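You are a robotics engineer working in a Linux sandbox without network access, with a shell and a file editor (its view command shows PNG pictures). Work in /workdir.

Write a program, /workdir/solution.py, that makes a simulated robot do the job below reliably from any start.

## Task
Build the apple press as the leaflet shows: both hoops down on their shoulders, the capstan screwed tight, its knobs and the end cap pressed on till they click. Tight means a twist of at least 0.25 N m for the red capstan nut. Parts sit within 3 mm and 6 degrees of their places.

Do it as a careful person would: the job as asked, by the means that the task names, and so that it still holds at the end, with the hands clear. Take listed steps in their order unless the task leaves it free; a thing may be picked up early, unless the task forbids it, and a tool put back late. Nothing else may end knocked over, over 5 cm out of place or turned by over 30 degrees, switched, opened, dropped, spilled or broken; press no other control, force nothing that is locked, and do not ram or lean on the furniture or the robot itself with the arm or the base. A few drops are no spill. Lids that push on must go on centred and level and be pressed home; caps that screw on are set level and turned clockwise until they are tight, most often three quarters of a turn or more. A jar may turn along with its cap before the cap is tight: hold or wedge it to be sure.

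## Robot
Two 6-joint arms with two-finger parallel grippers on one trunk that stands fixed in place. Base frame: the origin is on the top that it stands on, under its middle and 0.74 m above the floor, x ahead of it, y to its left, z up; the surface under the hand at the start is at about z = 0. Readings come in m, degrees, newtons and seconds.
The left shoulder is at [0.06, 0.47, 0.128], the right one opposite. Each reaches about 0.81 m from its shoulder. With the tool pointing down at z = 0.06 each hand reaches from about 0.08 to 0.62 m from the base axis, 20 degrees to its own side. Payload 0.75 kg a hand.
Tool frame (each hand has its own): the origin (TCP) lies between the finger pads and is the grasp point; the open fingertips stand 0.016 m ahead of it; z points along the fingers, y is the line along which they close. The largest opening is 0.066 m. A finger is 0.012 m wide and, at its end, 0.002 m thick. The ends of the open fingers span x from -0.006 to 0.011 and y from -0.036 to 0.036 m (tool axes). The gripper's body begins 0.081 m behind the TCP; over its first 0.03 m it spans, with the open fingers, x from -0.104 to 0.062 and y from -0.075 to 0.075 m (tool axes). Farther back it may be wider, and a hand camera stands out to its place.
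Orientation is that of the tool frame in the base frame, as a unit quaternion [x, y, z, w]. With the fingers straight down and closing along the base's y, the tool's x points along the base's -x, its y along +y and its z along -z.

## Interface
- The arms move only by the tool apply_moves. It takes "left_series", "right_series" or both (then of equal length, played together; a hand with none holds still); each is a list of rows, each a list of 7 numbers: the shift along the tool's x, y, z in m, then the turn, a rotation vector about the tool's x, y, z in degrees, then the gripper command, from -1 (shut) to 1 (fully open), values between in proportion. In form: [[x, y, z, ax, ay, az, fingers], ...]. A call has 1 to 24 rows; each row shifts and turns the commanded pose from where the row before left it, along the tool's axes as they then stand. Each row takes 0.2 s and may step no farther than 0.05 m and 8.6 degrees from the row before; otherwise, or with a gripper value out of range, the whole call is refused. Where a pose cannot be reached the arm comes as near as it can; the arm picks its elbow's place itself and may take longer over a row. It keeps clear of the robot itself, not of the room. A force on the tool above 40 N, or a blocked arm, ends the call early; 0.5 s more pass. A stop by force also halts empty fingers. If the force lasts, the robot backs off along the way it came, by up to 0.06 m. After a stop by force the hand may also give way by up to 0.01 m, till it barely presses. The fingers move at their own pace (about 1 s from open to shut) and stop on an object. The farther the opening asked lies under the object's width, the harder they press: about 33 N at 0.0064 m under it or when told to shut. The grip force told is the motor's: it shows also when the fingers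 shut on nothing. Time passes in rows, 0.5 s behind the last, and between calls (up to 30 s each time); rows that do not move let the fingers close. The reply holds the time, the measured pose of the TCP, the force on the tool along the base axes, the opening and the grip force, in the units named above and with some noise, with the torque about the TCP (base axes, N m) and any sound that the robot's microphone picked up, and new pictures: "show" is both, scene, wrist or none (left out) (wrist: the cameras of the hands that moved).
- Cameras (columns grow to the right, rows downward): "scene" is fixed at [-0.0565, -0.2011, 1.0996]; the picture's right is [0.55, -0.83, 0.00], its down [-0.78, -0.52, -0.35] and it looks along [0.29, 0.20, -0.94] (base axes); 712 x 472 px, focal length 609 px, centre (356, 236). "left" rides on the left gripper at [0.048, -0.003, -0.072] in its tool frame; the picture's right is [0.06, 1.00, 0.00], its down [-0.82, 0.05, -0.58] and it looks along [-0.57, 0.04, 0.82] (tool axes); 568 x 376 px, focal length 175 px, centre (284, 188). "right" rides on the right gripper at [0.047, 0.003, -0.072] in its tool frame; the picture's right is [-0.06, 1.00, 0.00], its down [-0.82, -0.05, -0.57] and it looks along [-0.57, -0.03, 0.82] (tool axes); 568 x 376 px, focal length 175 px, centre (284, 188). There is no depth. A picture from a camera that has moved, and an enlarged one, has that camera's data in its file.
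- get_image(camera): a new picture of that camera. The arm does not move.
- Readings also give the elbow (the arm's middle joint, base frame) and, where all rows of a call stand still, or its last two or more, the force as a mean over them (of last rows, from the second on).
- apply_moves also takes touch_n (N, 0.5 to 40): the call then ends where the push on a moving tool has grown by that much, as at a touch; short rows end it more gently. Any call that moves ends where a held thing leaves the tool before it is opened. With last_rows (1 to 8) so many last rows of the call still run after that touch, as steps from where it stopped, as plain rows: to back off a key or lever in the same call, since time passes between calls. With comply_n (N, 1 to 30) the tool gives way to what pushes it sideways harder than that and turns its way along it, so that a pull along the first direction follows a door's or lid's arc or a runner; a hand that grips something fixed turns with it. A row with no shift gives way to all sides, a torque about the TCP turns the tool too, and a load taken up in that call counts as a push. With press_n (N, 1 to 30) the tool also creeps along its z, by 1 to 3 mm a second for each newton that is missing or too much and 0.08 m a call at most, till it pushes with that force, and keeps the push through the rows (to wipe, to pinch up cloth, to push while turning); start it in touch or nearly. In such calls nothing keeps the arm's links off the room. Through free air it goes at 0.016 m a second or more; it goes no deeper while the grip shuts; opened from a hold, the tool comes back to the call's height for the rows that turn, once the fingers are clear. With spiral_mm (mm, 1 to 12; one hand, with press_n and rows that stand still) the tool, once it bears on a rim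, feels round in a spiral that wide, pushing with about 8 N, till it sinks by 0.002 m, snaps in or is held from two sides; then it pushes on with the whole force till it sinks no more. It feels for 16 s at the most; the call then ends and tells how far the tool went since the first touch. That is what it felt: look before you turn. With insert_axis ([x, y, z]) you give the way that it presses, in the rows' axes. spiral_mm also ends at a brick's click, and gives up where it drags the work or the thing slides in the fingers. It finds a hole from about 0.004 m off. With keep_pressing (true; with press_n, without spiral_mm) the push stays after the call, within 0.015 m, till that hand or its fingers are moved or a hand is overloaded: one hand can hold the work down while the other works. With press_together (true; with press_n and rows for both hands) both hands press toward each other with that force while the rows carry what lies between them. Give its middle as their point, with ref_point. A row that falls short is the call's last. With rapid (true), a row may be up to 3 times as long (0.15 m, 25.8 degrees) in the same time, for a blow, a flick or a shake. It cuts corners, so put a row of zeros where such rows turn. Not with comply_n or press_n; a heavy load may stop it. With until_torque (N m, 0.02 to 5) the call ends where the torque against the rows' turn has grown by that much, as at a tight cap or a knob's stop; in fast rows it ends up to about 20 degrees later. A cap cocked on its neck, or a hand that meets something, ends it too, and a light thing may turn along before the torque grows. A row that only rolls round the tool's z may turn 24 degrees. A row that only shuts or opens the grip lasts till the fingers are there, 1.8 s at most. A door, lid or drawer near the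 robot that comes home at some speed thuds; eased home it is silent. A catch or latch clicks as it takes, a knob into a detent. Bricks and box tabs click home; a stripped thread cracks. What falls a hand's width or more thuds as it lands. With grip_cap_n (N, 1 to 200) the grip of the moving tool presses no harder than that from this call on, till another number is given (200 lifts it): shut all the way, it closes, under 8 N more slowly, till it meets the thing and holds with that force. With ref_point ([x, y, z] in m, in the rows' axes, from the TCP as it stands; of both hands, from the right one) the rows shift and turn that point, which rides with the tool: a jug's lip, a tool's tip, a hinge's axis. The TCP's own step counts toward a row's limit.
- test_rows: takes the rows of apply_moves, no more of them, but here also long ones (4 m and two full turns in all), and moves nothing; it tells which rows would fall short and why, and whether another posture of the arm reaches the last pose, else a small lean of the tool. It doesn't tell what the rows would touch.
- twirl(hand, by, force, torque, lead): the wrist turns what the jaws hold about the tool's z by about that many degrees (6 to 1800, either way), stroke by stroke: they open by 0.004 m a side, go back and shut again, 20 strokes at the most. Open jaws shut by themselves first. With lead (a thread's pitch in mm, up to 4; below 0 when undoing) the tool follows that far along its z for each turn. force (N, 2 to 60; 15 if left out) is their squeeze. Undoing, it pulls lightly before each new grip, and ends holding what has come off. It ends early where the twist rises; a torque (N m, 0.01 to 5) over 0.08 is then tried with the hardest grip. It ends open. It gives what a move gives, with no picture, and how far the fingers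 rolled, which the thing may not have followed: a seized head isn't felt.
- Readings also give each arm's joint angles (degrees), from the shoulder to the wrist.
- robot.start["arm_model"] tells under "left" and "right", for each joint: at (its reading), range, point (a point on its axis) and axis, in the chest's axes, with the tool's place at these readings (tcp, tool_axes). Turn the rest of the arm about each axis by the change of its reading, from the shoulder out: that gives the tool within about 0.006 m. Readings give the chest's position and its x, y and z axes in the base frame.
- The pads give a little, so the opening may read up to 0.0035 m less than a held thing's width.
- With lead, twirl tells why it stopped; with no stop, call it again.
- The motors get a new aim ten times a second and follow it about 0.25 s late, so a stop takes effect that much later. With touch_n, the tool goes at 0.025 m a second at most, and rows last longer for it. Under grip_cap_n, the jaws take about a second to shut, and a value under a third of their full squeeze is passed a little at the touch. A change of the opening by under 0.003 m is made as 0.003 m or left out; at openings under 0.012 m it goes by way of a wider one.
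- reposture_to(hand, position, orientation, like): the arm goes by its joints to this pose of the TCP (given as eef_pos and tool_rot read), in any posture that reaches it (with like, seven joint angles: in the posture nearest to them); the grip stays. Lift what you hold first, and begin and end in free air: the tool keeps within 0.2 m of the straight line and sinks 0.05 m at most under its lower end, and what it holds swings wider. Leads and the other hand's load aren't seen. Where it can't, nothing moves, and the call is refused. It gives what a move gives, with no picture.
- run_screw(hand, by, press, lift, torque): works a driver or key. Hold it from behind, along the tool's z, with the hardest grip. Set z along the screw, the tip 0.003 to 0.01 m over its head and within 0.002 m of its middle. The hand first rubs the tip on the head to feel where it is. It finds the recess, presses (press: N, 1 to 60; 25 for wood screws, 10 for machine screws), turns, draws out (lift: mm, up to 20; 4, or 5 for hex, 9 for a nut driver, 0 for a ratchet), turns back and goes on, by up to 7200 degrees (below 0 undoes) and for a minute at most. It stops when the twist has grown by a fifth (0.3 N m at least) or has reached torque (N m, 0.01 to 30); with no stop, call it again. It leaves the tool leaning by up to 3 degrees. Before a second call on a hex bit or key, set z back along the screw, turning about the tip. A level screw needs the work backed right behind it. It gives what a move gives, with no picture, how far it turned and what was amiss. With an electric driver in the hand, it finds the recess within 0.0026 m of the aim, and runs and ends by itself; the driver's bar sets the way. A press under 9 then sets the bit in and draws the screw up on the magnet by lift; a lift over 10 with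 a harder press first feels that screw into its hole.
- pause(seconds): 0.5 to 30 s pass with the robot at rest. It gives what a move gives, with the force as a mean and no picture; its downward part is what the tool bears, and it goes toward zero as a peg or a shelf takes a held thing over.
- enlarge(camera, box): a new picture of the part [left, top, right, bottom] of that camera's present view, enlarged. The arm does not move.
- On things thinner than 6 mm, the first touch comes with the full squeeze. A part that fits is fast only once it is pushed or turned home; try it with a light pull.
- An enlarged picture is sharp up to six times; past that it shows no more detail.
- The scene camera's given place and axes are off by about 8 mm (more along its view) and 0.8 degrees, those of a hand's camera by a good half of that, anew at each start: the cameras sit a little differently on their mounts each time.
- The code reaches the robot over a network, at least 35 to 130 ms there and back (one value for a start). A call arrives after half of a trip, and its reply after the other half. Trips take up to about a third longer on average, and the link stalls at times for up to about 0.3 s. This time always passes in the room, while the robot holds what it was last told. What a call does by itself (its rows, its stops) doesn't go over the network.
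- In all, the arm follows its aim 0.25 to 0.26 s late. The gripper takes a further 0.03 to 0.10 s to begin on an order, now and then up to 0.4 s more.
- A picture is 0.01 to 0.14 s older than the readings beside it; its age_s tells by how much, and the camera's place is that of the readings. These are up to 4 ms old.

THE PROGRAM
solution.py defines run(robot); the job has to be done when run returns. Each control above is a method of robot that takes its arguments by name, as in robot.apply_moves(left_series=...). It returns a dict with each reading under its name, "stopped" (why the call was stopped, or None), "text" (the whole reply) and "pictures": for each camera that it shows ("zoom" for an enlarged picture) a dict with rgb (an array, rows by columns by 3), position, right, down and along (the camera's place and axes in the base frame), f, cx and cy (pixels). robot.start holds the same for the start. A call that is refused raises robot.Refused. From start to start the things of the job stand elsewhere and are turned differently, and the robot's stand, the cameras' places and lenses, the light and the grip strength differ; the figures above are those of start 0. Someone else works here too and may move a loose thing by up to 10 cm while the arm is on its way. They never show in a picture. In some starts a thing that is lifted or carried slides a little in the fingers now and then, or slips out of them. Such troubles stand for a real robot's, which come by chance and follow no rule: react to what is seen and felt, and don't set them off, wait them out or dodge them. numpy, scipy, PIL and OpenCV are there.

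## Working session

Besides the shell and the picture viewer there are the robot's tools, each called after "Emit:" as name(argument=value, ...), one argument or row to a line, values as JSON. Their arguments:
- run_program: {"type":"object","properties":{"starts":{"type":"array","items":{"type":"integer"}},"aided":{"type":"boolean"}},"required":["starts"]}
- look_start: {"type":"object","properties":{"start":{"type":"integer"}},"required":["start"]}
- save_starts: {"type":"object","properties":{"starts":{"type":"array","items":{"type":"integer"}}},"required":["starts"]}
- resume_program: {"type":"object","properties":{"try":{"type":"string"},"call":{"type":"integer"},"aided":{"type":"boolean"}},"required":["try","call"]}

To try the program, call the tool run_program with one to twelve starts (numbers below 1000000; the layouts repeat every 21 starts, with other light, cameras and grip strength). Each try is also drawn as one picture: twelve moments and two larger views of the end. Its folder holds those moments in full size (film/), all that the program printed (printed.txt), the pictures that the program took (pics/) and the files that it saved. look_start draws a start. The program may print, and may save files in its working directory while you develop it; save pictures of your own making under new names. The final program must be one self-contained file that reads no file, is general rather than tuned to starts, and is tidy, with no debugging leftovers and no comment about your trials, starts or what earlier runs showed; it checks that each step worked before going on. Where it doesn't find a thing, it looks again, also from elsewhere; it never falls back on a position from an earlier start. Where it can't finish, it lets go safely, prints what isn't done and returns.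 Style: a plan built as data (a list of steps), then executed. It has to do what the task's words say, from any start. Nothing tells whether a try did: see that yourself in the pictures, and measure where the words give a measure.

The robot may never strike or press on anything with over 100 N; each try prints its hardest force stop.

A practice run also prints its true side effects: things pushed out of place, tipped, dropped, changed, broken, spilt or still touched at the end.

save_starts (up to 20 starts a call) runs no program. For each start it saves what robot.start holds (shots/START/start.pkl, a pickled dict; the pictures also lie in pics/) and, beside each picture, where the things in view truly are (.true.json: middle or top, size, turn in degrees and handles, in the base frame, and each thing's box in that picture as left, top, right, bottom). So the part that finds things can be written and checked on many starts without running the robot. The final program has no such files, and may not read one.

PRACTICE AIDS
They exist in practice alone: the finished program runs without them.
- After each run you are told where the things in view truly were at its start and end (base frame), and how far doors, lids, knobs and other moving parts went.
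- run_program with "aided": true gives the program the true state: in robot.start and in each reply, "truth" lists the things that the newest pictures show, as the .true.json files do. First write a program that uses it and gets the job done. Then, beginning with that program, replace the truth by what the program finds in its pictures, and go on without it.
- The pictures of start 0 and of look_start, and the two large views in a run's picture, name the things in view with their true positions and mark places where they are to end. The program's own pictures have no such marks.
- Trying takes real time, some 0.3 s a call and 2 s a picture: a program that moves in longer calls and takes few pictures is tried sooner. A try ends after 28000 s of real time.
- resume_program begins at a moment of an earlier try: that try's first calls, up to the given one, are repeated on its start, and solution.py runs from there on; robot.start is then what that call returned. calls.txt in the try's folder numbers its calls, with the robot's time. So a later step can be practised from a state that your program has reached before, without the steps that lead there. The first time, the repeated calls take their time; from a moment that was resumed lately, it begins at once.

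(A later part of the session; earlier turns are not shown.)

Emit:
run_program(
  starts=[0,1,3,5,7,8,9,11,12,13,14,15],
  aided=true,
)

```text
start 0: the program ran to its end; ended at 1514 s after 836 calls; force stops 0; side effects: none; picture: runs/033_start0/film.png
truly, at the start (base frame, m): red press pan middle [0.336, -0.022, 0.086], turned -89.0 degrees; oak stave middle [0.291, 0.377, 0.049], turned -13.0 degrees; oak stave middle [0.496, 0.286, 0.049], turned 32.0 degrees; oak stave middle [0.088, 0.23, 0.049], turned -15.0 degrees; oak stave middle [0.067, 0.296, 0.049], turned -106.0 degrees; oak stave middle [0.506, 0.059, 0.049], turned -46.0 degrees; oak stave middle [0.443, 0.221, 0.049], turned 20.0 degrees; oak stave middle [0.437, 0.367, 0.049], turned -173.0 degrees; oak stave middle [0.089, 0.177, 0.049], turned 21.0 degrees; steel drain plate middle [0.392, -0.188, 0.009], turned -73.0 degrees; black hoop middle [0.193, -0.344, 0.009], turned -8.0 degrees; silver hoop middle [0.601, 0.279, 0.007], turned 1.0 degrees; wooden press plate middle [0.164, 0.034, 0.014], turned -90.0 degrees; round beech block middle [0.399, 0.153, 0.014], turned -130.0 degrees; round beech block middle [0.52, 0.153, 0.014], turned 174.0 degrees; brass thrust washer middle [0.316, -0.403, 0.005], turned -103.0 degrees
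truly, at the end (base frame, m): red press pan middle [0.336, -0.022, 0.086], turned -89.0 degrees; oak stave middle [0.403, -0.021, 0.075], turned -89.0 degrees; oak stave middle [0.291, -0.022, 0.075], turned 91.0 degrees; oak stave middle [0.347, -0.077, 0.075], turned -179.0 degrees; oak stave middle [0.386, 0.018, 0.075], turned -45.0 degrees; oak stave middle [0.346, 0.033, 0.075], turned 1.0 degrees; oak stave middle [0.308, -0.061, 0.075], turned 136.0 degrees; oak stave middle [0.387, -0.061, 0.075], turned -135.0 degrees; oak stave middle [0.307, 0.017, 0.075], turned 46.0 degrees; steel drain plate middle [0.347, -0.022, 0.035], turned -11.0 degrees; black hoop middle [0.347, -0.021, 0.067], turned -38.0 degrees; silver hoop middle [0.347, -0.021, 0.107], turned 17.0 degrees; wooden press plate middle [0.346, -0.022, 0.058], turned -123.0 degrees; round beech block middle [0.347, -0.022, 0.114], turned -148.0 degrees; round beech block middle [0.347, -0.022, 0.086], turned 122.0 degrees; brass thrust washer middle [0.346, -0.022, 0.132], turned -105.0 degrees
168 stave 2: a place is out of reach
831 BUILT

start 1: the program ran to its end; ended at 1595 s after 897 calls; force stops 0; side effects: none; picture: runs/033_start1/film.png
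truly, at the start (base frame, m): red press pan middle [0.345, -0.04, 0.086], turned -90.0 degrees; oak stave middle [0.548, 0.325, 0.049], turned -148.0 degrees; oak stave middle [0.364, 0.126, 0.049], turned -125.0 degrees; oak stave middle [0.121, 0.12, 0.049], turned 62.0 degrees; oak stave middle [0.45, -0.113, 0.016], turned 159.0 degrees; oak stave middle [0.354, 0.409, 0.049], turned -1.0 degrees; oak stave middle [0.261, 0.237, 0.057], turned -122.0 degrees; oak stave middle [0.158, -0.114, 0.049], turned -174.0 degrees; oak stave middle [0.125, 0.266, 0.049], turned 2.0 degrees; steel drain plate middle [0.147, -0.208, 0.009], turned 159.0 degrees; black hoop middle [0.292, -0.431, 0.009], turned -42.0 degrees; silver hoop middle [0.407, 0.243, 0.007], turned -97.0 degrees; wooden press plate middle [0.401, -0.207, 0.014], turned -87.0 degrees; round beech block middle [0.051, 0.132, 0.014], turned -35.0 degrees; round beech block middle [0.522, -0.004, 0.014], turned -178.0 degrees; brass thrust washer middle [0.51, -0.078, 0.005], turned -17.0 degrees
truly, at the end (base frame, m): red press pan middle [0.345, -0.04, 0.086], turned -90.0 degrees; oak stave middle [0.3, -0.039, 0.075], turned 90.0 degrees; oak stave middle [0.394, -0.079, 0.075], turned -135.0 degrees; oak stave middle [0.316, 0.0, 0.075], turned 45.0 degrees; oak stave middle [0.394, -0.001, 0.075], turned -45.0 degrees; oak stave middle [0.355, 0.016, 0.075], turned 0.0 degrees; oak stave middle [0.41, -0.04, 0.075], turned -90.0 degrees; oak stave middle [0.355, -0.095, 0.075], turned 180.0 degrees; oak stave middle [0.316, -0.079, 0.075], turned 135.0 degrees; steel drain plate middle [0.355, -0.039, 0.035], turned 95.0 degrees; black hoop middle [0.355, -0.04, 0.067], turned 45.0 degrees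; silver hoop middle [0.356, -0.039, 0.107], turned -52.0 degrees; wooden press plate middle [0.356, -0.04, 0.058], turned -116.0 degrees; round beech block middle [0.355, -0.04, 0.086], turned -98.0 degrees; round beech block middle [0.354, -0.04, 0.114], turned -164.0 degrees; brass thrust washer middle [0.355, -0.041, 0.132], turned -15.0 degrees
112 drain plate: the drain plate slipped out of the fingers
422 black hoop: no hand can get at the press
892 BUILT

start 3: the program ran to its end; ended at 1713 s after 990 calls; force stops 0; side effects: none; picture: runs/033_start3/film.png
truly, at the start (base frame, m): red press pan middle [0.353, 0.02, 0.086], turned -87.0 degrees; oak stave middle [0.449, 0.16, 0.049], turned -39.0 degrees; oak stave middle [0.206, 0.086, 0.049], turned 49.0 degrees; oak stave middle [0.134, 0.113, 0.049], turned -152.0 degrees; oak stave middle [0.141, -0.143, 0.049], turned -85.0 degrees; oak stave middle [0.498, 0.203, 0.049], turned 85.0 degrees; oak stave middle [0.46, 0.26, 0.049], turned -93.0 degrees; oak stave middle [0.069, 0.149, 0.049], turned 82.0 degrees; oak stave middle [0.404, 0.27, 0.049], turned -77.0 degrees; steel drain plate middle [0.113, -0.017, 0.009], turned 20.0 degrees; black hoop middle [0.213, -0.32, 0.009], turned 162.0 degrees; silver hoop middle [0.445, 0.399, 0.007], turned -40.0 degrees; wooden press plate middle [0.435, -0.139, 0.014], turned -85.0 degrees; round beech block middle [0.37, 0.165, 0.014], turned -81.0 degrees; round beech block middle [0.504, 0.043, 0.014], turned -82.0 degrees; brass thrust washer middle [0.142, -0.2, 0.005], turned 88.0 degrees
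truly, at the end (base frame, m): red press pan middle [0.353, 0.02, 0.086], turned -87.0 degrees; oak stave middle [0.4, 0.062, 0.075], turned -42.0 degrees; oak stave middle [0.308, 0.018, 0.075], turned 93.0 degrees; oak stave middle [0.404, -0.017, 0.075], turned -132.0 degrees; oak stave middle [0.365, -0.035, 0.075], turned -178.0 degrees; oak stave middle [0.326, -0.02, 0.075], turned 138.0 degrees; oak stave middle [0.418, 0.023, 0.075], turned -87.0 degrees; oak stave middle [0.322, 0.058, 0.075], turned 48.0 degrees; oak stave middle [0.361, 0.076, 0.075], turned 3.0 degrees; steel drain plate middle [0.363, 0.021, 0.035], turned 87.0 degrees; black hoop middle [0.363, 0.021, 0.067], turned 121.0 degrees; silver hoop middle [0.362, 0.02, 0.107], turned -110.0 degrees; wooden press plate middle [0.363, 0.02, 0.058], turned -97.0 degrees; round beech block middle [0.363, 0.021, 0.086], turned -58.0 degrees; round beech block middle [0.363, 0.021, 0.114], turned -38.0 degrees; brass thrust washer middle [0.363, 0.02, 0.132], turned 134.0 degrees
724 capstan: a place is out of reach
775 capstan: a place is out of reach
985 BUILT

start 5: the program ran to its end; ended at 2886 s after 2128 calls; force stops 0; side effects: none; picture: runs/033_start5/film.png
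truly, at the start (base frame, m): red press pan middle [0.351, 0.061, 0.086], turned -91.0 degrees; oak stave middle [0.458, 0.472, 0.049], turned 52.0 degrees; oak stave middle [0.219, 0.27, 0.057], turned -90.0 degrees; oak stave middle [0.133, 0.265, 0.049], turned -114.0 degrees; oak stave middle [0.268, 0.495, 0.049], turned -50.0 degrees; oak stave middle [0.415, 0.219, 0.049], turned -7.0 degrees; oak stave middle [0.36, 0.201, 0.049], turned -160.0 degrees; oak stave middle [0.349, 0.485, 0.049], turned 44.0 degrees; steel drain plate middle [0.136, -0.069, 0.009], turned -33.0 degrees; black hoop middle [0.226, -0.354, 0.009], turned -92.0 degrees; silver hoop middle [0.428, 0.347, 0.007], turned -92.0 degrees; wooden press plate middle [0.27, -0.166, 0.014], turned 86.0 degrees; round beech block middle [0.033, 0.305, 0.014], turned 45.0 degrees; round beech block middle [0.495, 0.161, 0.014], turned -94.0 degrees; brass thrust washer middle [0.478, -0.119, 0.005], turned -126.0 degrees; red capstan nut middle [0.501, -0.22, 0.016], turned -109.0 degrees
truly, at the end (base frame, m): red press pan middle [0.351, 0.061, 0.086], turned -91.0 degrees; oak stave middle [0.4, 0.022, 0.075], turned -136.0 degrees; oak stave middle [0.36, 0.006, 0.075], turned 180.0 degrees; oak stave middle [0.362, 0.117, 0.075], turned -1.0 degrees; oak stave middle [0.401, 0.1, 0.075], turned -46.0 degrees; oak stave middle [0.306, 0.062, 0.075], turned 89.0 degrees; oak stave middle [0.417, 0.06, 0.075], turned -91.0 degrees; oak stave middle [0.323, 0.101, 0.075], turned 44.0 degrees; oak stave middle [0.322, 0.023, 0.075], turned 134.0 degrees; steel drain plate middle [0.361, 0.061, 0.035], turned 37.0 degrees; black hoop middle [0.362, 0.062, 0.067], turned -15.0 degrees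; silver hoop middle [0.36, 0.062, 0.107], turned -159.0 degrees; wooden press plate middle [0.362, 0.061, 0.058], turned 114.0 degrees; round beech block middle [0.361, 0.061, 0.114], turned 58.0 degrees; round beech block middle [0.362, 0.061, 0.086], turned -148.0 degrees; brass thrust washer middle [0.361, 0.061, 0.133], turned -82.0 degrees
115 drain plate: the drain plate slipped out of the fingers
370 stave 8: the stave slipped out of the fingers
614 capstan: the capstan slipped out of the fingers
959 capstan: no hand got a good hold on the capstan
1303 capstan: no hand got a good hold on the capstan
1647 capstan: no hand got a good hold on the capstan
1991 capstan: no hand got a good hold on the capstan
2078 capstan: no capstan was found that a hand can bring
2123 capstan: no capstan was found that a hand can bring
2128 EXC Trouble('gave up at the capstan')

start 7: the program ran to its end; ended at 1528 s after 1414 calls; force stops 0; side effects: none; picture: runs/033_start7/film.png
truly, at the start (base frame, m): red press pan middle [0.357, -0.041, 0.086], turned -91.0 degrees; oak stave middle [0.158, 0.172, 0.049], turned -149.0 degrees; oak stave middle [0.114, 0.245, 0.049], turned 86.0 degrees; oak stave middle [0.137, -0.069, 0.049], turned 171.0 degrees; oak stave middle [0.069, 0.287, 0.049], turned 1.0 degrees; oak stave middle [0.424, 0.134, 0.049], turned -76.0 degrees; oak stave middle [0.007, 0.102, 0.049], turned 80.0 degrees; oak stave middle [0.17, 0.237, 0.049], turned 178.0 degrees; oak stave middle [0.213, -0.05, 0.049], turned -140.0 degrees; steel drain plate middle [0.123, 0.091, 0.009], turned -3.0 degrees; black hoop middle [0.271, -0.44, 0.009], turned 125.0 degrees; silver hoop middle [0.525, 0.258, 0.007], turned -2.0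 degrees; wooden press plate middle [0.347, -0.229, 0.014], turned -88.0 degrees; round beech block middle [0.356, 0.14, 0.014], turned -79.0 degrees; round beech block middle [0.505, 0.106, 0.014], turned 136.0 degrees; brass thrust washer middle [0.201, -0.244, 0.005], turned 128.0 degrees
truly, at the end (base frame, m): red press pan middle [0.357, -0.041, 0.086], turned -91.0 degrees; oak stave middle [0.368, 0.015, 0.075], turned 0.0 degrees; oak stave middle [0.33, -0.001, 0.075], turned 44.0 degrees; oak stave middle [0.406, -0.081, 0.075], turned -136.0 degrees; oak stave middle [0.408, -0.003, 0.075], turned -46.0 degrees; oak stave middle [0.423, -0.042, 0.075], turned -91.0 degrees; oak stave middle [0.312, -0.04, 0.075], turned 89.0 degrees; oak stave middle [0.328, -0.08, 0.075], turned 133.0 degrees; oak stave middle [0.366, -0.097, 0.075], turned 179.0 degrees; steel drain plate middle [0.367, -0.042, 0.035], turned -5.0 degrees; black hoop middle [0.368, -0.041, 0.067], turned 126.0 degrees; silver hoop middle [0.368, -0.04, 0.107], turned -1.0 degrees; wooden press plate middle [0.368, -0.041, 0.058], turned -119.0 degrees; round beech block middle [0.367, -0.042, 0.114], turned -128.0 degrees; round beech block middle [0.368, -0.041, 0.086], turned 85.0 degrees; brass thrust washer middle [0.074, -0.1, 0.005], turned -112.0 degrees
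617 washer: no hand got a good hold on the washer
796 washer: no hand got a good hold on the washer
975 washer: no hand got a good hold on the washer
1154 washer: no hand got a good hold on the washer
1287 washer: the pan does not show where it was
1352 washer: no washer was found that a hand can bring
solution.py:228: RuntimeWarning: overflow encountered in cast
  a, b, c = (rays.astype(np.float32) @ weights[:, k].T.astype(np.float32) for k in range(3))
1409 washer: no washer was found that a hand can bring
1414 EXC Trouble('gave up at the washer')

start 8: the program ran to its end; ended at 1427 s after 836 calls; force stops 0; side effects: none; picture: runs/033_start8/film.png
truly, at the start (base frame, m): red press pan middle [0.354, -0.038, 0.086], turned -87.0 degrees; oak stave middle [0.093, 0.292, 0.049], turned 178.0 degrees; oak stave middle [0.504, 0.085, 0.049], turned -107.0 degrees; oak stave middle [0.128, 0.025, 0.049], turned 130.0 degrees; oak stave middle [0.161, 0.169, 0.049], turned 5.0 degrees; oak stave middle [0.042, 0.17, 0.049], turned -79.0 degrees; oak stave middle [0.522, -0.024, 0.049], turned 68.0 degrees; oak stave middle [0.291, 0.17, 0.057], turned -90.0 degrees; oak stave middle [0.083, 0.239, 0.049], turned 52.0 degrees; steel drain plate middle [0.477, -0.256, 0.009], turned 93.0 degrees; black hoop middle [0.352, -0.376, 0.009], turned -89.0 degrees; silver hoop middle [0.471, 0.3, 0.007], turned -96.0 degrees; wooden press plate middle [0.333, -0.244, 0.014], turned -81.0 degrees; round beech block middle [0.418, 0.109, 0.014], turned 100.0 degrees; round beech block middle [0.516, 0.185, 0.014], turned -94.0 degrees; brass thrust washer middle [0.183, -0.128, 0.005], turned -69.0 degrees
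truly, at the end (base frame, m): red press pan middle [0.354, -0.038, 0.086], turned -87.0 degrees; oak stave middle [0.327, -0.078, 0.075], turned 138.0 degrees; oak stave middle [0.419, -0.034, 0.075], turned -87.0 degrees; oak stave middle [0.405, -0.074, 0.075], turned -132.0 degrees; oak stave middle [0.401, 0.004, 0.075], turned -42.0 degrees; oak stave middle [0.367, -0.092, 0.075], turned -177.0 degrees; oak stave middle [0.323, 0.0, 0.075], turned 48.0 degrees; oak stave middle [0.361, 0.018, 0.075], turned 3.0 degrees; oak stave middle [0.309, -0.04, 0.075], turned 93.0 degrees; steel drain plate middle [0.363, -0.037, 0.035], turned 110.0 degrees; black hoop middle [0.364, -0.036, 0.067], turned -101.0 degrees; silver hoop middle [0.365, -0.037, 0.107], turned -80.0 degrees; wooden press plate middle [0.363, -0.037, 0.058], turned -105.0 degrees; round beech block middle [0.364, -0.037, 0.114], turned 50.0 degrees; round beech block middle [0.363, -0.037, 0.086], turned -72.0 degrees; brass thrust washer middle [0.364, -0.038, 0.132], turned -96.0 degrees
831 BUILT

start 9: the program ran to its end; ended at 1462 s after 823 calls; force stops 0; side effects: none; picture: runs/033_start9/film.png
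truly, at the start (base frame, m): red press pan middle [0.346, 0.075, 0.086], turned -88.0 degrees; oak stave middle [0.099, 0.149, 0.049], turned -129.0 degrees; oak stave middle [0.194, -0.003, 0.049], turned -161.0 degrees; oak stave middle [0.057, 0.229, 0.049], turned 162.0 degrees; oak stave middle [0.156, 0.242, 0.049], turned 4.0 degrees; oak stave middle [0.152, 0.111, 0.049], turned 164.0 degrees; oak stave middle [0.441, 0.25, 0.049], turned 71.0 degrees; oak stave middle [0.37, 0.404, 0.049], turned 56.0 degrees; oak stave middle [0.213, 0.079, 0.049], turned 83.0 degrees; steel drain plate middle [0.174, -0.113, 0.009], turned -71.0 degrees; black hoop middle [0.151, -0.27, 0.009], turned 113.0 degrees; silver hoop middle [0.516, 0.451, 0.007], turned 126.0 degrees; wooden press plate middle [0.468, -0.277, 0.014], turned -59.0 degrees; round beech block middle [0.361, 0.232, 0.014], turned -100.0 degrees; round beech block middle [0.506, 0.244, 0.014], turned 57.0 degrees; brass thrust washer middle [0.42, -0.148, 0.005], turned 61.0 degrees
truly, at the end (base frame, m): red press pan middle [0.346, 0.075, 0.086], turned -88.0 degrees; oak stave middle [0.397, 0.037, 0.075], turned -133.0 degrees; oak stave middle [0.358, 0.02, 0.075], turned -178.0 degrees; oak stave middle [0.318, 0.035, 0.075], turned 137.0 degrees; oak stave middle [0.412, 0.077, 0.075], turned -88.0 degrees; oak stave middle [0.301, 0.074, 0.075], turned 92.0 degrees; oak stave middle [0.394, 0.115, 0.075], turned -44.0 degrees; oak stave middle [0.355, 0.131, 0.075], turned 1.0 degrees; oak stave middle [0.316, 0.114, 0.075], turned 47.0 degrees; steel drain plate middle [0.356, 0.075, 0.035], turned -72.0 degrees; black hoop middle [0.356, 0.076, 0.067], turned 174.0 degrees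; silver hoop middle [0.356, 0.075, 0.107], turned 70.0 degrees; wooden press plate middle [0.356, 0.075, 0.058], turned 27.0 degrees; round beech block middle [0.356, 0.075, 0.114], turned -145.0 degrees; round beech block middle [0.356, 0.075, 0.086], turned 13.0 degrees; brass thrust washer middle [0.356, 0.075, 0.132], turned 118.0 degrees
818 BUILT

start 11: the program ran to its end; ended at 1621 s after 1061 calls; force stops 0; side effects: none; picture: runs/033_start11/film.png
truly, at the start (base frame, m): red press pan middle [0.345, 0.01, 0.086], turned -90.0 degrees; oak stave middle [0.051, 0.348, 0.049], turned 52.0 degrees; oak stave middle [0.106, 0.013, 0.049], turned 108.0 degrees; oak stave middle [0.143, -0.094, 0.049], turned -8.0 degrees; oak stave middle [0.043, 0.14, 0.049], turned 101.0 degrees; oak stave middle [0.16, 0.206, 0.049], turned 160.0 degrees; oak stave middle [0.509, 0.069, 0.049], turned 52.0 degrees; oak stave middle [0.442, 0.268, 0.049], turned -74.0 degrees; oak stave middle [0.167, -0.029, 0.049], turned -116.0 degrees; steel drain plate middle [0.225, -0.164, 0.009], turned -82.0 degrees; black hoop middle [0.309, -0.311, 0.009], turned -76.0 degrees; silver hoop middle [0.488, 0.389, 0.007], turned -165.0 degrees; wooden press plate middle [0.344, -0.155, 0.014], turned -88.0 degrees; round beech block middle [0.402, 0.161, 0.014], turned 169.0 degrees; round beech block middle [0.45, -0.154, 0.014], turned 167.0 degrees; brass thrust washer middle [0.485, -0.023, 0.005], turned 115.0 degrees
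truly, at the end (base frame, m): red press pan middle [0.345, 0.01, 0.086], turned -90.0 degrees; oak stave middle [0.394, 0.049, 0.075], turned -45.0 degrees; oak stave middle [0.3, 0.01, 0.075], turned 90.0 degrees; oak stave middle [0.355, -0.046, 0.075], turned -180.0 degrees; oak stave middle [0.316, 0.049, 0.075], turned 45.0 degrees; oak stave middle [0.411, 0.01, 0.075], turned -90.0 degrees; oak stave middle [0.316, -0.029, 0.075], turned 135.0 degrees; oak stave middle [0.355, 0.065, 0.075], turned 0.0 degrees; oak stave middle [0.394, -0.03, 0.075], turned -135.0 degrees; steel drain plate middle [0.355, 0.011, 0.035], turned -35.0 degrees; black hoop middle [0.355, 0.011, 0.067], turned -106.0 degrees; silver hoop middle [0.354, 0.009, 0.107], turned 165.0 degrees; wooden press plate middle [0.355, 0.009, 0.058], turned -116.0 degrees; round beech block middle [0.354, 0.01, 0.114], turned -160.0 degrees; round beech block middle [0.356, 0.01, 0.086], turned -162.0 degrees; brass thrust washer middle [0.355, 0.01, 0.132], turned 66.0 degrees
330 stave 8: the stave slipped out of the fingers
361 stave 8: the stave slipped out of the fingers
392 stave 8: the stave slipped out of the fingers
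861 first knob: a place is out of reach
891 first knob: a place is out of reach
921 first knob: a place is out of reach
952 first knob: a place is out of reach
982 first knob: a place is out of reach
1013 first knob: a place is out of reach
1043 first knob: a place is out of reach
1049 EXC Trouble('gave up at the first knob')

start 12: the program ran to its end; ended at 1392 s after 760 calls; force stops 0; side effects: none; picture: runs/033_start12/film.png
truly, at the start (base frame, m): red press pan middle [0.326, -0.038, 0.086], turned -89.0 degrees; oak stave middle [0.377, 0.16, 0.049], turned 147.0 degrees; oak stave middle [0.202, 0.324, 0.049], turned -86.0 degrees; oak stave middle [0.157, 0.137, 0.049], turned -92.0 degrees; oak stave middle [0.094, 0.146, 0.049], turned 93.0 degrees; oak stave middle [0.443, 0.195, 0.049], turned 115.0 degrees; oak stave middle [0.511, -0.007, 0.049], turned 132.0 degrees; oak stave middle [0.134, 0.281, 0.049], turned -100.0 degrees; oak stave middle [0.074, -0.048, 0.049], turned -115.0 degrees; steel drain plate middle [0.218, -0.238, 0.009], turned -76.0 degrees; black hoop middle [0.257, -0.455, 0.009], turned -103.0 degrees; silver hoop middle [0.402, 0.298, 0.007], turned -83.0 degrees; wooden press plate middle [0.348, -0.224, 0.014], turned 80.0 degrees; round beech block middle [0.483, -0.11, 0.014], turned 63.0 degrees; round beech block middle [0.48, 0.12, 0.014], turned 30.0 degrees; brass thrust washer middle [0.495, -0.217, 0.005], turned 175.0 degrees
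truly, at the end (base frame, m): red press pan middle [0.326, -0.038, 0.086], turned -89.0 degrees; oak stave middle [0.375, 0.001, 0.075], turned -45.0 degrees; oak stave middle [0.392, -0.038, 0.075], turned -90.0 degrees; oak stave middle [0.337, -0.093, 0.075], turned -179.0 degrees; oak stave middle [0.297, 0.001, 0.075], turned 46.0 degrees; oak stave middle [0.297, -0.078, 0.075], turned 136.0 degrees; oak stave middle [0.281, -0.038, 0.075], turned 91.0 degrees; oak stave middle [0.335, 0.018, 0.075], turned 1.0 degrees; oak stave middle [0.376, -0.077, 0.075], turned -135.0 degrees; steel drain plate middle [0.336, -0.038, 0.035], turned -11.0 degrees; black hoop middle [0.337, -0.039, 0.067], turned -104.0 degrees; silver hoop middle [0.336, -0.037, 0.107], turned -157.0 degrees; wooden press plate middle [0.337, -0.038, 0.058], turned 139.0 degrees; round beech block middle [0.336, -0.038, 0.086], turned 112.0 degrees; round beech block middle [0.337, -0.038, 0.114], turned 3.0 degrees; brass thrust washer middle [0.336, -0.038, 0.132], turned -134.0 degrees
755 BUILT

start 13: the program ran to its end; ended at 1514 s after 863 calls; force stops 0; side effects: none; picture: runs/033_start13/film.png
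truly, at the start (base frame, m): red press pan middle [0.368, 0.047, 0.086], turned -95.0 degrees; oak stave middle [0.084, 0.222, 0.049], turned 84.0 degrees; oak stave middle [0.129, 0.209, 0.049], turned 18.0 degrees; oak stave middle [0.274, 0.446, 0.049], turned -120.0 degrees; oak stave middle [0.121, 0.156, 0.049], turned -73.0 degrees; oak stave middle [0.545, 0.339, 0.049], turned -147.0 degrees; oak stave middle [0.153, 0.265, 0.049], turned 30.0 degrees; oak stave middle [0.393, 0.484, 0.049], turned 63.0 degrees; oak stave middle [0.106, 0.334, 0.049], turned -105.0 degrees; steel drain plate middle [0.115, -0.092, 0.009], turned 55.0 degrees; black hoop middle [0.11, -0.239, 0.009], turned 95.0 degrees; silver hoop middle [0.406, 0.355, 0.007], turned -93.0 degrees; wooden press plate middle [0.321, -0.178, 0.014], turned -88.0 degrees; round beech block middle [0.365, 0.205, 0.014], turned -47.0 degrees; round beech block middle [0.455, 0.21, 0.014], turned -76.0 degrees; brass thrust washer middle [0.511, 0.034, 0.005], turned 178.0 degrees
truly, at the end (base frame, m): red press pan middle [0.368, 0.047, 0.086], turned -95.0 degrees; oak stave middle [0.343, 0.089, 0.075], turned 40.0 degrees; oak stave middle [0.434, 0.042, 0.075], turned -95.0 degrees; oak stave middle [0.323, 0.051, 0.075], turned 85.0 degrees; oak stave middle [0.413, 0.004, 0.075], turned -140.0 degrees; oak stave middle [0.373, -0.009, 0.075], turned 175.0 degrees; oak stave middle [0.336, 0.012, 0.075], turned 130.0 degrees; oak stave middle [0.383, 0.102, 0.075], turned -5.0 degrees; oak stave middle [0.421, 0.082, 0.075], turned -50.0 degrees; steel drain plate middle [0.378, 0.047, 0.035], turned 139.0 degrees; black hoop middle [0.118, -0.185, 0.009], turned 96.0 degrees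; silver hoop middle [0.378, 0.047, 0.107], turned -124.0 degrees; wooden press plate middle [0.378, 0.046, 0.058], turned -4.0 degrees; round beech block middle [0.378, 0.047, 0.114], turned -96.0 degrees; round beech block middle [0.378, 0.046, 0.086], turned -122.0 degrees; brass thrust washer middle [0.378, 0.047, 0.132], turned -91.0 degrees
114 drain plate: the fingers did not get round the drain plate
358 stave 8: the stave slipped out of the fingers
424 black hoop: the black hoop slipped out of the fingers
858 BUILT

start 14: the program ran to its end; ended at 1381 s after 754 calls; force stops 0; side effects: none; picture: runs/033_start14/film.png
truly, at the start (base frame, m): red press pan middle [0.332, 0.082, 0.086], turned -90.0 degrees; oak stave middle [0.155, 0.335, 0.049], turned -50.0 degrees; oak stave middle [0.192, 0.142, 0.049], turned -18.0 degrees; oak stave middle [0.382, 0.23, 0.049], turned -6.0 degrees; oak stave middle [0.146, -0.055, 0.049], turned 1.0 degrees; oak stave middle [0.09, 0.164, 0.049], turned 54.0 degrees; oak stave middle [0.295, 0.512, 0.049], turned 178.0 degrees; oak stave middle [0.147, 0.186, 0.049], turned 85.0 degrees; oak stave middle [0.068, 0.221, 0.049], turned 68.0 degrees; steel drain plate middle [0.243, -0.079, 0.009], turned -96.0 degrees; black hoop middle [0.284, -0.255, 0.009], turned -8.0 degrees; silver hoop middle [0.555, 0.381, 0.007], turned 94.0 degrees; wooden press plate middle [0.361, -0.102, 0.014], turned -86.0 degrees; round beech block middle [0.497, 0.033, 0.014], turned -38.0 degrees; round beech block middle [0.471, 0.248, 0.014], turned 31.0 degrees; brass thrust washer middle [0.475, -0.102, 0.005], turned 174.0 degrees
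truly, at the end (base frame, m): red press pan middle [0.332, 0.082, 0.086], turned -90.0 degrees; oak stave middle [0.342, 0.138, 0.075], turned 0.0 degrees; oak stave middle [0.397, 0.083, 0.075], turned -90.0 degrees; oak stave middle [0.381, 0.044, 0.075], turned -135.0 degrees; oak stave middle [0.381, 0.122, 0.075], turned -44.0 degrees; oak stave middle [0.303, 0.122, 0.075], turned 46.0 degrees; oak stave middle [0.342, 0.027, 0.075], turned 180.0 degrees; oak stave middle [0.287, 0.082, 0.075], turned 90.0 degrees; oak stave middle [0.303, 0.043, 0.075], turned 135.0 degrees; steel drain plate middle [0.342, 0.083, 0.035], turned -65.0 degrees; black hoop middle [0.343, 0.083, 0.067], turned 69.0 degrees; silver hoop middle [0.342, 0.082, 0.107], turned 80.0 degrees; wooden press plate middle [0.342, 0.082, 0.058], turned -101.0 degrees; round beech block middle [0.343, 0.082, 0.114], turned -37.0 degrees; round beech block middle [0.343, 0.083, 0.086], turned -18.0 degrees; brass thrust washer middle [0.342, 0.083, 0.132], turned -127.0 degrees
749 BUILT

start 15: the program ran to its end; ended at 1384 s after 840 calls; force stops 0; side effects: none; picture: runs/033_start15/film.png
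truly, at the start (base frame, m): red press pan middle [0.345, 0.06, 0.086], turned -90.0 degrees; oak stave middle [0.136, 0.302, 0.049], turned -163.0 degrees; oak stave middle [0.42, 0.202, 0.049], turned 177.0 degrees; oak stave middle [0.044, 0.265, 0.049], turned -164.0 degrees; oak stave middle [0.125, 0.161, 0.049], turned -80.0 degrees; oak stave middle [0.435, 0.365, 0.049], turned -119.0 degrees; oak stave middle [0.414, 0.31, 0.049], turned 145.0 degrees; oak stave middle [0.508, 0.095, 0.049], turned -136.0 degrees; oak stave middle [0.186, 0.449, 0.049], turned 123.0 degrees; steel drain plate middle [0.133, -0.123, 0.009], turned 8.0 degrees; black hoop middle [0.213, -0.271, 0.009], turned -173.0 degrees; silver hoop middle [0.389, 0.503, 0.007], turned 23.0 degrees; wooden press plate middle [0.34, -0.119, 0.014], turned 124.0 degrees; round beech block middle [0.2, 0.114, 0.014], turned -1.0 degrees; round beech block middle [0.488, 0.186, 0.014], turned 87.0 degrees; brass thrust washer middle [0.492, -0.034, 0.005], turned 41.0 degrees
truly, at the end (base frame, m): red press pan middle [0.345, 0.06, 0.086], turned -90.0 degrees; oak stave middle [0.41, 0.06, 0.075], turned -90.0 degrees; oak stave middle [0.316, 0.099, 0.075], turned 45.0 degrees; oak stave middle [0.355, 0.115, 0.075], turned 0.0 degrees; oak stave middle [0.394, 0.021, 0.075], turned -135.0 degrees; oak stave middle [0.355, 0.004, 0.075], turned 179.0 degrees; oak stave middle [0.3, 0.06, 0.075], turned 90.0 degrees; oak stave middle [0.394, 0.099, 0.075], turned -45.0 degrees; oak stave middle [0.316, 0.021, 0.075], turned 135.0 degrees; steel drain plate middle [0.356, 0.06, 0.035], turned 50.0 degrees; black hoop middle [0.355, 0.061, 0.067], turned 155.0 degrees; silver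 hoop middle [0.354, 0.06, 0.107], turned -54.0 degrees; wooden press plate middle [0.355, 0.06, 0.058], turned 120.0 degrees; round beech block middle [0.354, 0.06, 0.114], turned 29.0 degrees; round beech block middle [0.355, 0.059, 0.086], turned 45.0 degrees; brass thrust washer middle [0.355, 0.059, 0.132], turned 42.0 degrees
645 first knob: a place is out of reach
676 first knob: a place is out of reach
706 first knob: a place is out of reach
737 first knob: a place is out of reach
767 first knob: a place is out of reach
798 first knob: a place is out of reach
829 first knob: a place is out of reach
836 EXC Trouble('gave up at the first knob')
```

```bash
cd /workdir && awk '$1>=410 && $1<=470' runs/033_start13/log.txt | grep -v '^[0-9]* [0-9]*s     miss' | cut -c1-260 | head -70
```

```text
410 659s sight pan 0.61 tool moved [-0.01 -0.23  0.04] [ 0.05 -0.08  0.01] thing [0.02 0.47] 0.0
410 659s examine stave 0.72 moved [-1.63 -0.18 -0.68][0.09 0.43 0.6 ] at [31.51 31.24 25.32][-0.08  0.44 45.6 ]
410 659s ===== stave 8 done
410 659s TAKE right black hoop [ 115.19 -239.32   -0.  ][ 0.    0.   41.97] tool z [ 0.37  0.33 -0.87] w 0.003
411 664s   repos l n=0  p=[450.1 108.4 134.3] F=[-6.   3.5 -1.3] T=[ 0.01 -0.09  0.01] o=40.8 
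412 669s   apply l n=24  p=[283.1 566.4 288. ] F=[3.1 0.4 3.6] T=[-0.07 -0.06 -0.1 ] o=40.8 
413 671s   apply l n=4  p=[274.9 569.1 286.9] F=[-0.9 -1.2 -1.5] T=[ 0.07 -0.03  0.04] o=40.8 
414 672s   repos r n=0  p=[ 276.1 -570.8  287.4] F=[ 2.2 -0.6  1.9] T=[0.08 0.03 0.02] o=19.7 
415 677s   apply r n=22  p=[  60.9 -217.6   63.9] F=[ 0.3 -0.4 -1.1] T=[0.01 0.07 0.03] o=16.8 
416 677s review: lost [] new [] moved [5.] missing []
417 677s sight black hoop 0.69 tool moved [ 0.44  0.13 -0.57] [-0.29  0.25  0.04] thing [-0.64 -0.18] -0.0
418 678s   apply r n=5  p=[  72.4 -208.2   49.1] F=[ 0.9 -0.7 -0.3] T=[0.06 0.03 0.05] o=16.8 
419 681s   apply r n=9 {'touch_n': 20} p=[  82.7 -199.7   24.9] F=[-1.2 -0.2 -1. ] T=[-0.05 -0.01 -0.03] o=16.8 
420 682s   apply r n=1  p=[  82.6 -199.5   25. ] F=[ 0.01 -1.08 -0.17] T=[ 0.01 -0.04  0.06] o=1.9 
421 684s   apply r n=9  p=[  80.4 -200.3   58.8] F=[-1.3 -0.9 -1.9] T=[ 0.03  0.05 -0.05] o=1.9 
422 684s gauge black hoop 0.73 [ 0.43 -1.76  1.62][-0.51  0.48 -0.16]
423 685s   repos r n=0  p=[  80.2 -199.9   58.8] F=[-0.3  0.8 -1.4] T=[ 0.1  -0.01  0.  ] o=1.9 
424 688s   apply r n=19  p=[113.4 -98.6 136.3] F=[1.2 0.2 0. ] T=[-0.02  0.02  0.02] o=0.0 stopped in row 6 (right hand): the held thing left the tool; the commanded pose is now the measured one
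424 688s PRINT black hoop: the black hoop slipped out of the fingers
424 688s ===== clearing
425 689s   repos r n=0  p=[113.5 -98.8 136.3] F=[ 1.2 -0.4 -0.3] T=[-0.02  0.03  0.  ] o=0.0 
426 690s   apply r n=1  p=[113.2 -98.  136.4] F=[-0.16  1.07 -0.14] T=[-0.09 -0.04  0.02] o=10.1 
427 691s   repos r n=0  p=[113.2 -98.  136.4] F=[ 0.4  1.1 -0.1] T=[-0.09 -0.05  0.04] o=10.1 
428 696s   apply r n=23  p=[ 274.6 -569.8  286.9] F=[-0.3  0.5 -0.4] T=[-0.02  0.08 -0.04] o=10.1 
430 696s truth [('steel dra', [-5.0, -2.0, 35.0], 0)]
431 697s   repos l n=0  p=[275.7 570.2 287.4] F=[3.  1.4 2.3] T=[-0.04  0.01 -0.02] o=40.8 
432 702s   apply l n=20  p=[329.3 110.  260.1] F=[ 2.9 -2.8  1.8] T=[0.   0.03 0.  ] o=66.0 
433 702s sight pan 0.70 tool moved [-0.01  0.21 -0.01] [ 0.21 -0.2   0.  ] thing [ 0.01 -0.13] 0.0
433 702s examine black hoop 0.58 moved [ 1.59  2.44 -4.51][-5.15  3.25  0.86] at [-1.97  2.3  53.49][-6.53 -0.59 75.78]
434 704s   repos l n=0  p=[329.3 110.1 260.1] F=[ 1.5 -1.3  0.3] T=[-0.01 -0.02  0.  ] o=66.0 
435 708s   apply l n=20  p=[273.9 570.3 287.6] F=[-0.6 -0.3  0.1] T=[ 0.01 -0.08 -0.07] o=66.0 
452 708s review: lost [] new [] moved [0. 0. 0. 0. 0. 0. 0. 0. 0.] missing []
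453 712s   repos l n=0  p=[273.3 569.7 287.7] F=[ 0.2  0.4 -1.4] T=[ 0.   -0.06 -0.01] o=66.0 
454 716s   apply l n=20  p=[328.7 110.5 259. ] F=[ 0.4 -0.3 -0.5] T=[-0.04  0.01 -0.01] o=66.0 
455 716s sight pan 0.71 tool moved [0.04 0.13 0.12] [ 0.18 -0.22  0.01] thing [-0.02 -0.1 ] -0.1
455 716s examine black hoop 0.58 moved [ 1.59  2.42 -4.74][-5.23  3.18  1.02] at [-1.95  2.3  53.26][-6.56 -0.72 75.93]
455 716s ===== black hoop done
455 716s TAKE left silver hoop [407.91 356.97  -0.  ][  0.     0.   162.62] tool z [ 0.17 -0.05 -0.98] w 0.0027
456 720s   repos l n=0  p=[328.8 110.5 259.2] F=[ 2.5 -2.3  1. ] T=[ 0.02  0.07 -0.02] o=66.0 
457 723s   apply l n=13  p=[384.1 299.8  67. ] F=[ 2.  -1.1 -0.3] T=[0.04 0.05 0.03] o=16.3 
458 723s review: lost [] new [] moved [2. 2.] missing []
459 723s sight silver hoop 0.47 tool moved [-0.6  -0.03  1.42] [-0.15 -0.33 -0.02] thing [0.86 0.04] 0.0
460 725s   apply l n=5  p=[384.4 299.3  47.4] F=[ 1.1 -0.3 -0.7] T=[ 0.03  0.05 -0.01] o=16.3 
461 728s   apply l n=9 {'touch_n': 20} p=[391.3 295.9  21.9] F=[ 1.  -1.3 -0.3] T=[ 0.05  0.02 -0.02] o=16.3 
462 729s   apply l n=4 {'touch_n': 20} p=[390.2 297.   21.6] F=[ 1.4 -0.6  0.1] T=[ 0.03  0.03 -0.02] o=16.3 
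463 730s   apply l n=1  p=[390.7 297.4  21.6] F=[ 0.65  0.22 -0.35] T=[ 0.07  0.11 -0.05] o=2.6 
464 732s   apply l n=8  p=[388.8 298.2  54.7] F=[ 0.  -0.7 -2.4] T=[-0.06 -0.03  0.05] o=2.6 
465 732s gauge silver hoop 0.45 [-0.43  0.35  2.43][-0.57  1.14  0.93]
466 733s   repos l n=0  p=[389.1 297.6  55. ] F=[ 0.8 -1.  -0.4] T=[-0.01  0.03  0.  ] o=2.6 
467 739s   apply l n=19  p=[330.4   7.8 214.7] F=[ 0.2 -1.7 -1.7] T=[-0.03  0.07  0.02] o=2.6 
468 739s gauge silver hoop 0.50 [ 0.01  0.08 -0.33][ 0.43 -0.04 -0.1 ]
468 739s sight pan 0.78 tool moved [-0.41  0.36 -0.41] [-0.06 -0.14  0.02] thing [ 0.59 -0.53] -0.0
469 740s   apply l n=4  p=[332.2   8.2 213.9] F=[-3.3  5.1 -3.7] T=[-0.06  0.    0.07] o=2.6 
469 740s line_up None [ 1.29 -0.12 87.36] tilt [-0.11 -0.52  0.05] drop 0.0 (0, 0, 0)
470 740s gauge silver hoop 0.49 [-0.01 -0.01 -0.08][ 0.11  0.   -0.02]
470 740s sight pan 0.79 tool moved [ 0.02 -0.02 -0.13] [-0.01 -0.   -0.  ] thing [-0.13  0.12] 0.0
```

```bash
cd /workdir && awk '$1>=622 && $1<=648' runs/033_start15/log.txt | cut -c1-260 | head -60; echo; awk '$1>=840 && $1<=862' runs/033_start11/log.txt | cut -c1-260 | head -50
```

```text
622 1115s   apply l n=4 {'touch_n': 20} p=[353.   64.5 163.7] F=[-1.9  2.  -1.7] T=[-0.02 -0.05 -0.01] o=46.4 
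622 1115s     miss [ 0.51  0.14 -0.56] q [-0.11  0.04  0.04  0.14 -0.08 -0.15] at [ 54.  30.  59.   0.  91. 160.]
623 1116s   apply l n=1  p=[354.6  64.4 163.6] F=[-1.14  1.37 -0.81] T=[-0.15 -0.08  0.01] o=31.6 
624 1121s   apply l n=24 {'until_torque': 0.35} p=[358.4  61.7 162.8] F=[-6.2  9.3 -0.6] T=[-0.22 -0.05  0.09] o=31.6 
625 1127s   apply l n=24 {'until_torque': 0.35} p=[355.8  58.8 162.2] F=[ 6.6 -7.   2.5] T=[0.06 0.29 0.08] o=31.6 
626 1132s   apply l n=24 {'until_torque': 0.35} p=[352.3  61.2 161.9] F=[ 2.1 -4.7 -0.9] T=[-0.02 -0.06  0.01] o=30.4 
627 1134s   apply l n=13 {'until_torque': 0.35} p=[352.   62.  161.7] F=[1.2 0.  0.6] T=[ 0.05 -0.02 -0.48] o=30.4 stopped in row 4 (left hand): the torque grew by the amount asked; the commanded pose is now the measured one
627 1134s     miss [ 0.7   1.87 -2.71] q [ -0.18   0.03   0.47  -0.03  -0.15 -34.3 ] at [  54.   30.   60.    0.   90. -126.]
628 1135s   apply l n=3  p=[352.   62.  161.6] F=[ 3.74 -5.84  6.66] T=[0.5  0.09 0.17] o=30.4 
628 1135s     miss [-0.01  0.08 -1.92] q [-0.05  0.18  0.07  0.1  -0.03 -1.51] at [  54.   29.   60.    0.   90. -126.]
629 1136s   apply l n=3  p=[352.1  62.1 161.6] F=[-1.73  0.68  5.38] T=[ 0.03 -0.12  0.55] o=30.4 
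629 1136s     miss [-0.1   0.03 -1.92] q [ 0.01  0.16  0.1  -0.   -0.05 -2.11] at [  54.   29.   60.    0.   90. -127.]
630 1138s   apply l n=3  p=[352.1  62.2 161.6] F=[-1.77  1.08  7.15] T=[ 0.05 -0.07  0.61] o=30.4 
630 1138s     miss [-0.09  0.   -1.93] q [ 0.    0.15  0.11  0.01 -0.08 -2.32] at [  54.   29.   60.    0.   90. -128.]
631 1139s   apply l n=3  p=[352.2  62.2 161.6] F=[-3.98  4.55  5.41] T=[-0.06 -0.06  0.66] o=30.4 
631 1139s     miss [-0.17  0.08 -1.91] q [-0.    0.12  0.17  0.03 -0.11 -2.33] at [  54.   29.   60.    0.   90. -130.]
632 1140s   apply l n=3  p=[352.2  62.3 161.6] F=[-4.13  4.36  5.42] T=[-0.04 -0.08  0.76] o=30.4 
632 1140s     miss [-0.14  0.04 -1.92] q [ 0.02  0.06  0.27 -0.04 -0.22 -2.44] at [  54.   30.   60.    0.   90. -131.]
633 1141s   apply l n=3  p=[352.2  62.4 161.6] F=[-0.49 -1.6  11.42] T=[0.24 0.04 0.81] o=30.4 
633 1141s     miss [-0.12  0.01 -1.93] q [ 0.02  0.05  0.28 -0.03 -0.25 -2.55] at [  54.   30.   60.    0.   90. -132.]
634 1142s   apply l n=3  p=[352.2  62.5 161.6] F=[-0.65 -1.37 11.43] T=[0.3  0.09 0.8 ] o=30.4 
634 1142s     miss [-0.12 -0.04 -1.93] q [ 0.03  0.05  0.29 -0.04 -0.27 -2.75] at [  54.   30.   60.    1.   90. -134.]
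635 1143s   apply l n=3  p=[352.2  62.5 161.7] F=[ 1.31 -3.92 11.52] T=[0.41 0.01 0.93] o=30.4 
635 1143s     miss [-0.06 -0.01 -2.04] q [ 0.05  0.14  0.16 -0.12 -0.14 -2.56] at [  54.   29.   60.    1.   90. -135.]
636 1145s   apply l n=1  p=[352.2  62.4 161.7] F=[ 1.8  -2.08  1.36] T=[0.09 0.01 0.01] o=45.2 
637 1146s   repos l n=0  p=[352.4  62.1 161.7] F=[ 1.2 -1.   0.2] T=[0.06 0.01 0.04] o=45.2 
638 1149s   apply l n=9  p=[351.   63.7 206.3] F=[-1.6  0.7 -0.8] T=[ 0.02 -0.03  0.01] o=45.2 
638 1149s     miss [ 0.51 -0.76  0.69] q [ 0.01  0.19 -0.45 -0.01  0.16 -0.03] at [  54.   30.   51.    1.   99. -135.]
639 1149s sight pan 0.63 tool moved [ 0.55 -0.08  0.37] [-0.08  0.3  -0.01] thing [-0.35  0.07] 0.1
639 1149s examine capstan 0.66 moved [ 1.1   0.16 -0.07][ 0.73  0.22 15.44] at [  1.06   0.34 136.91][ 0.71  0.28 25.01]
639 1149s ===== capstan done
639 1149s TAKE left knob [111.49  54.3   10.35][-105.84   30.23  111.92] tool z [ 0.51 -0.32 -0.8 ] w 0.0206
640 1156s   repos l n=0  p=[351.5  63.  207.1] F=[ 2.8 -3.6  1.1] T=[0.06 0.02 0.01] o=45.2 
641 1160s   apply l n=17  p=[70.2 84.7 51.6] F=[ 1.   2.5 -0.3] T=[-0.05  0.08 -0.02] o=34.4 
641 1160s     miss [-0.26 -1.14  0.05] q [-0.06  0.14 -0.29  0.21  0.01 -0.15] at [106.  10. 121. -49.  49. -72.]
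642 1160s review: lost [] new [] moved [3.] missing []
643 1160s sight knob 0.69 tool moved [ 0.1  -0.07 -0.34] [ 0.02  0.   -0.02] thing [-0.14  0.1 ] 0.0
644 1162s   apply l n=5  p=[79.4 80.5 37.8] F=[ 0.2  2.4 -0.5] T=[-0.07  0.05  0.01] o=34.4 
644 1162s     miss [ 0.27  0.2  -0.26] q [-0.01 -0.    0.11 -0.17 -0.08  0.08] at [104.  13. 121. -51.  47. -70.]
645 1163s   apply l n=9 {'touch_n': 20} p=[84.3 76.7 29.7] F=[1.  3.4 1.3] T=[0.06 0.03 0.  ] o=34.4 left hand out of reach, approached as far as the arm can: row 3 (row 3: the arm would meet the robot's body; short by 0.003 m and 0.0 degrees)
645 1163s PRINT first knob: a place is out of reach
645 1163s ===== clearing
646 1164s   repos l n=0  p=[84.3 76.7 29.7] F=[ 0.   0.5 -0.4] T=[-0.01 -0.05 -0.02] o=34.4 
647 1166s   apply l n=9  p=[61.1 89.9 66.2] F=[ 0.8  0.4 -0.4] T=[-0.01  0.07 -0.02] o=34.4 
647 1166s     miss [ 0.15  1.01 -0.35] q [ 0.04  0.01  0.04  0.14  0.21 -0.24] at [107.   8. 121. -47.  52. -73.]
648 1167s   repos l n=0  p=[60.8 89.6 66.2] F=[-0.1  0.1 -0.8] T=[0.01 0.01 0.06] o=34.4 

840 1380s   apply l n=4 {'touch_n': 20} p=[350.3   2.6 164.5] F=[ 0.3  0.5 -1.4] T=[-0.02 -0.07  0.  ] o=45.0 
840 1380s     miss [-0.27  0.4  -0.63] q [ 0.01  0.11 -0.09 -0.01  0.23 -0.14] at [ 65.  40.  43. -19.  94.  89.]
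841 1381s   apply l n=1  p=[349.5   3.8 164.4] F=[ 0.38 -0.16 -0.96] T=[0.25 0.14 0.05] o=31.6 
842 1384s   apply l n=24 {'until_torque': 0.35} p=[350.    4.6 165.4] F=[-0.4  5.6 -0.4] T=[-0.08  0.01 -0.49] o=30.4 stopped in row 9 (left hand): the torque grew by the amount asked; the commanded pose is now the measured one
842 1384s     miss [ 2.17 -2.76 -3.31] q [ -13.67   13.5   -23.21   38.36   21.18 -157.15] at [ 64.  31.  59. -17.  79.  65.]
843 1385s   apply l n=3  p=[349.9   4.7 165.5] F=[ 2.32 -7.37  4.08] T=[0.37 0.03 0.36] o=30.4 
843 1385s     miss [ 0.21 -0.15 -2.04] q [ 0.01  0.05  0.32 -0.08 -0.38 -1.15] at [ 64.  31.  60. -17.  78.  65.]
844 1386s   apply l n=3  p=[349.9   4.7 165.6] F=[ 2.91 -9.21  3.78] T=[0.22 0.05 0.66] o=30.4 
844 1386s     miss [ 0.28 -0.12 -2.09] q [-0.07 -0.09  0.55  0.09 -0.65 -2.04] at [ 64.  31.  60. -17.  77.  64.]
845 1387s   apply l n=3  p=[349.9   4.7 165.6] F=[ 2.61 -9.36  3.63] T=[0.33 0.08 0.7 ] o=30.4 
845 1387s     miss [ 0.35 -0.12 -2.04] q [-0.1  -0.15  0.65  0.15 -0.79 -2.34] at [ 64.  30.  61. -17.  77.  63.]
846 1388s   apply l n=3  p=[349.9   4.8 165.7] F=[ 2.83 -9.46  3.32] T=[0.3  0.01 0.79] o=30.4 
846 1388s     miss [ 0.47 -0.27 -2.04] q [-0.02  0.04  0.34 -0.06 -0.48 -1.96] at [ 64.  30.  62. -16.  76.  61.]
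847 1390s   apply l n=3  p=[350.    4.8 165.8] F=[ 1.41 -7.43  3.25] T=[0.26 0.   0.83] o=30.4 
847 1390s     miss [ 0.44 -0.25 -2.08] q [ 0.01 -0.16  0.73 -0.17 -0.9  -2.5 ] at [ 64.  30.  62. -16.  76.  60.]
848 1391s   apply l n=3  p=[350.    4.9 165.8] F=[ 2.45 -9.49  3.6 ] T=[0.13 0.13 0.87] o=30.4 
848 1391s     miss [ 0.54 -0.37 -2.02] q [-0.07 -0.04  0.47  0.06 -0.68 -2.85] at [ 64.  29.  63. -16.  75.  59.]
849 1392s   apply l n=3  p=[350.1   4.9 165.9] F=[ 1.71 -8.2   3.46] T=[0.41 0.07 1.  ] o=30.4 
849 1392s     miss [ 0.52 -0.38 -2.04] q [ 0.03 -0.07  0.58 -0.24 -0.77 -2.61] at [ 63.  29.  63. -15.  74.  57.]
850 1393s   apply l n=1  p=[350.4   5.7 165.9] F=[ 1.98 -5.19  1.02] T=[-0.06 -0.03  0.03] o=45.6 
851 1394s   repos l n=0  p=[350.1   7.  165.7] F=[-2.5  4.2 -2.5] T=[-0.12  0.01  0.01] o=45.6 
852 1396s   apply l n=9  p=[335.6  10.3 208. ] F=[ 2.5 -4.6  2.2] T=[ 0.1  -0.01 -0.04] o=45.6 
852 1396s     miss [-0.67 -0.88  0.29] q [ 0.12  0.1  -0.22 -0.02  0.11 -0.09] at [ 65.  26.  59. -15.  81.  55.]
853 1396s sight pan 0.67 tool moved [ 0.53 -1.33  1.35] [-0.22  0.04 -0.02] thing [-0.34  0.87] 0.1
853 1396s examine capstan 0.51 moved [0.19 0.25 0.23][-0.07  1.39 19.36] at [  0.17   0.26 137.29][-0.12  1.39 24.12]
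853 1396s ===== capstan done
853 1396s TAKE left knob [73.63 66.75 10.35][-103.98   32.7   109.95] tool z [ 0.49 -0.34 -0.8 ] w 0.0206
854 1402s   repos l n=0  p=[335.3  10.5 208.1] F=[-2.2  2.4 -0.9] T=[-0.05 -0.06 -0.01] o=45.6 
855 1408s   apply l n=24  p=[ 74.3 136.2 188.8] F=[-1.4 -3.7  1.4] T=[0.04 0.08 0.06] o=34.4 
856 1411s   apply l n=11  p=[24.1 86.5 55.1] F=[0.6 0.8 0.5] T=[ 0.02  0.09 -0.03] o=34.4 
856 1411s     miss [ 1.49  2.51 -2.73] q [-0.08  0.21  0.3   0.16  0.14  0.11] at [113.  10. 121. -49.  49. -68.]
857 1411s review: lost [] new [] moved [5. 2.] missing []
858 1411s sight knob 0.69 tool moved [ 0.41 -0.01 -1.66] [-0.    0.02  0.05] thing [-0.59  0.01] -0.0
859 1412s   repos l n=0  p=[23.7 86.1 55.1] F=[ 0.2  1.2 -0.6] T=[ 0.01 -0.08  0.05] o=34.4 
860 1414s   apply l n=5  p=[35.5 82.  39.4] F=[ 0.2  0.  -0.4] T=[-0.1   0.03 -0.03] o=34.4 
860 1414s     miss [ 0.21 -0.41 -0.01] q [-0.05  0.03 -0.03 -0.07 -0.06 -0.1 ] at [110.  12. 122. -50.  47. -66.]
861 1415s   apply l n=9 {'touch_n': 20} p=[42.4 76.3 28.2] F=[0.9 2.3 2. ] T=[ 0.03 -0.06  0.02] o=34.4 left hand out of reach, approached as far as the arm can: row 4 (row 4: the arm would meet the robot's body; short by 0.004 m and 0.0 degrees)
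861 1415s PRINT first knob: a place is out of reach
861 1415s ===== clearing
862 1418s   apply l n=9  p=[21.5 90.4 62. ] F=[-0.2 -0.6 -0.2] T=[0.   0.07 0.02] o=34.4 
862 1418s     miss [-1.51  1.5   2.63] q [ 0.43 -0.61  0.36 -0.23  0.14  0.17] at [113.   9. 121. -47.  51. -69.]
```

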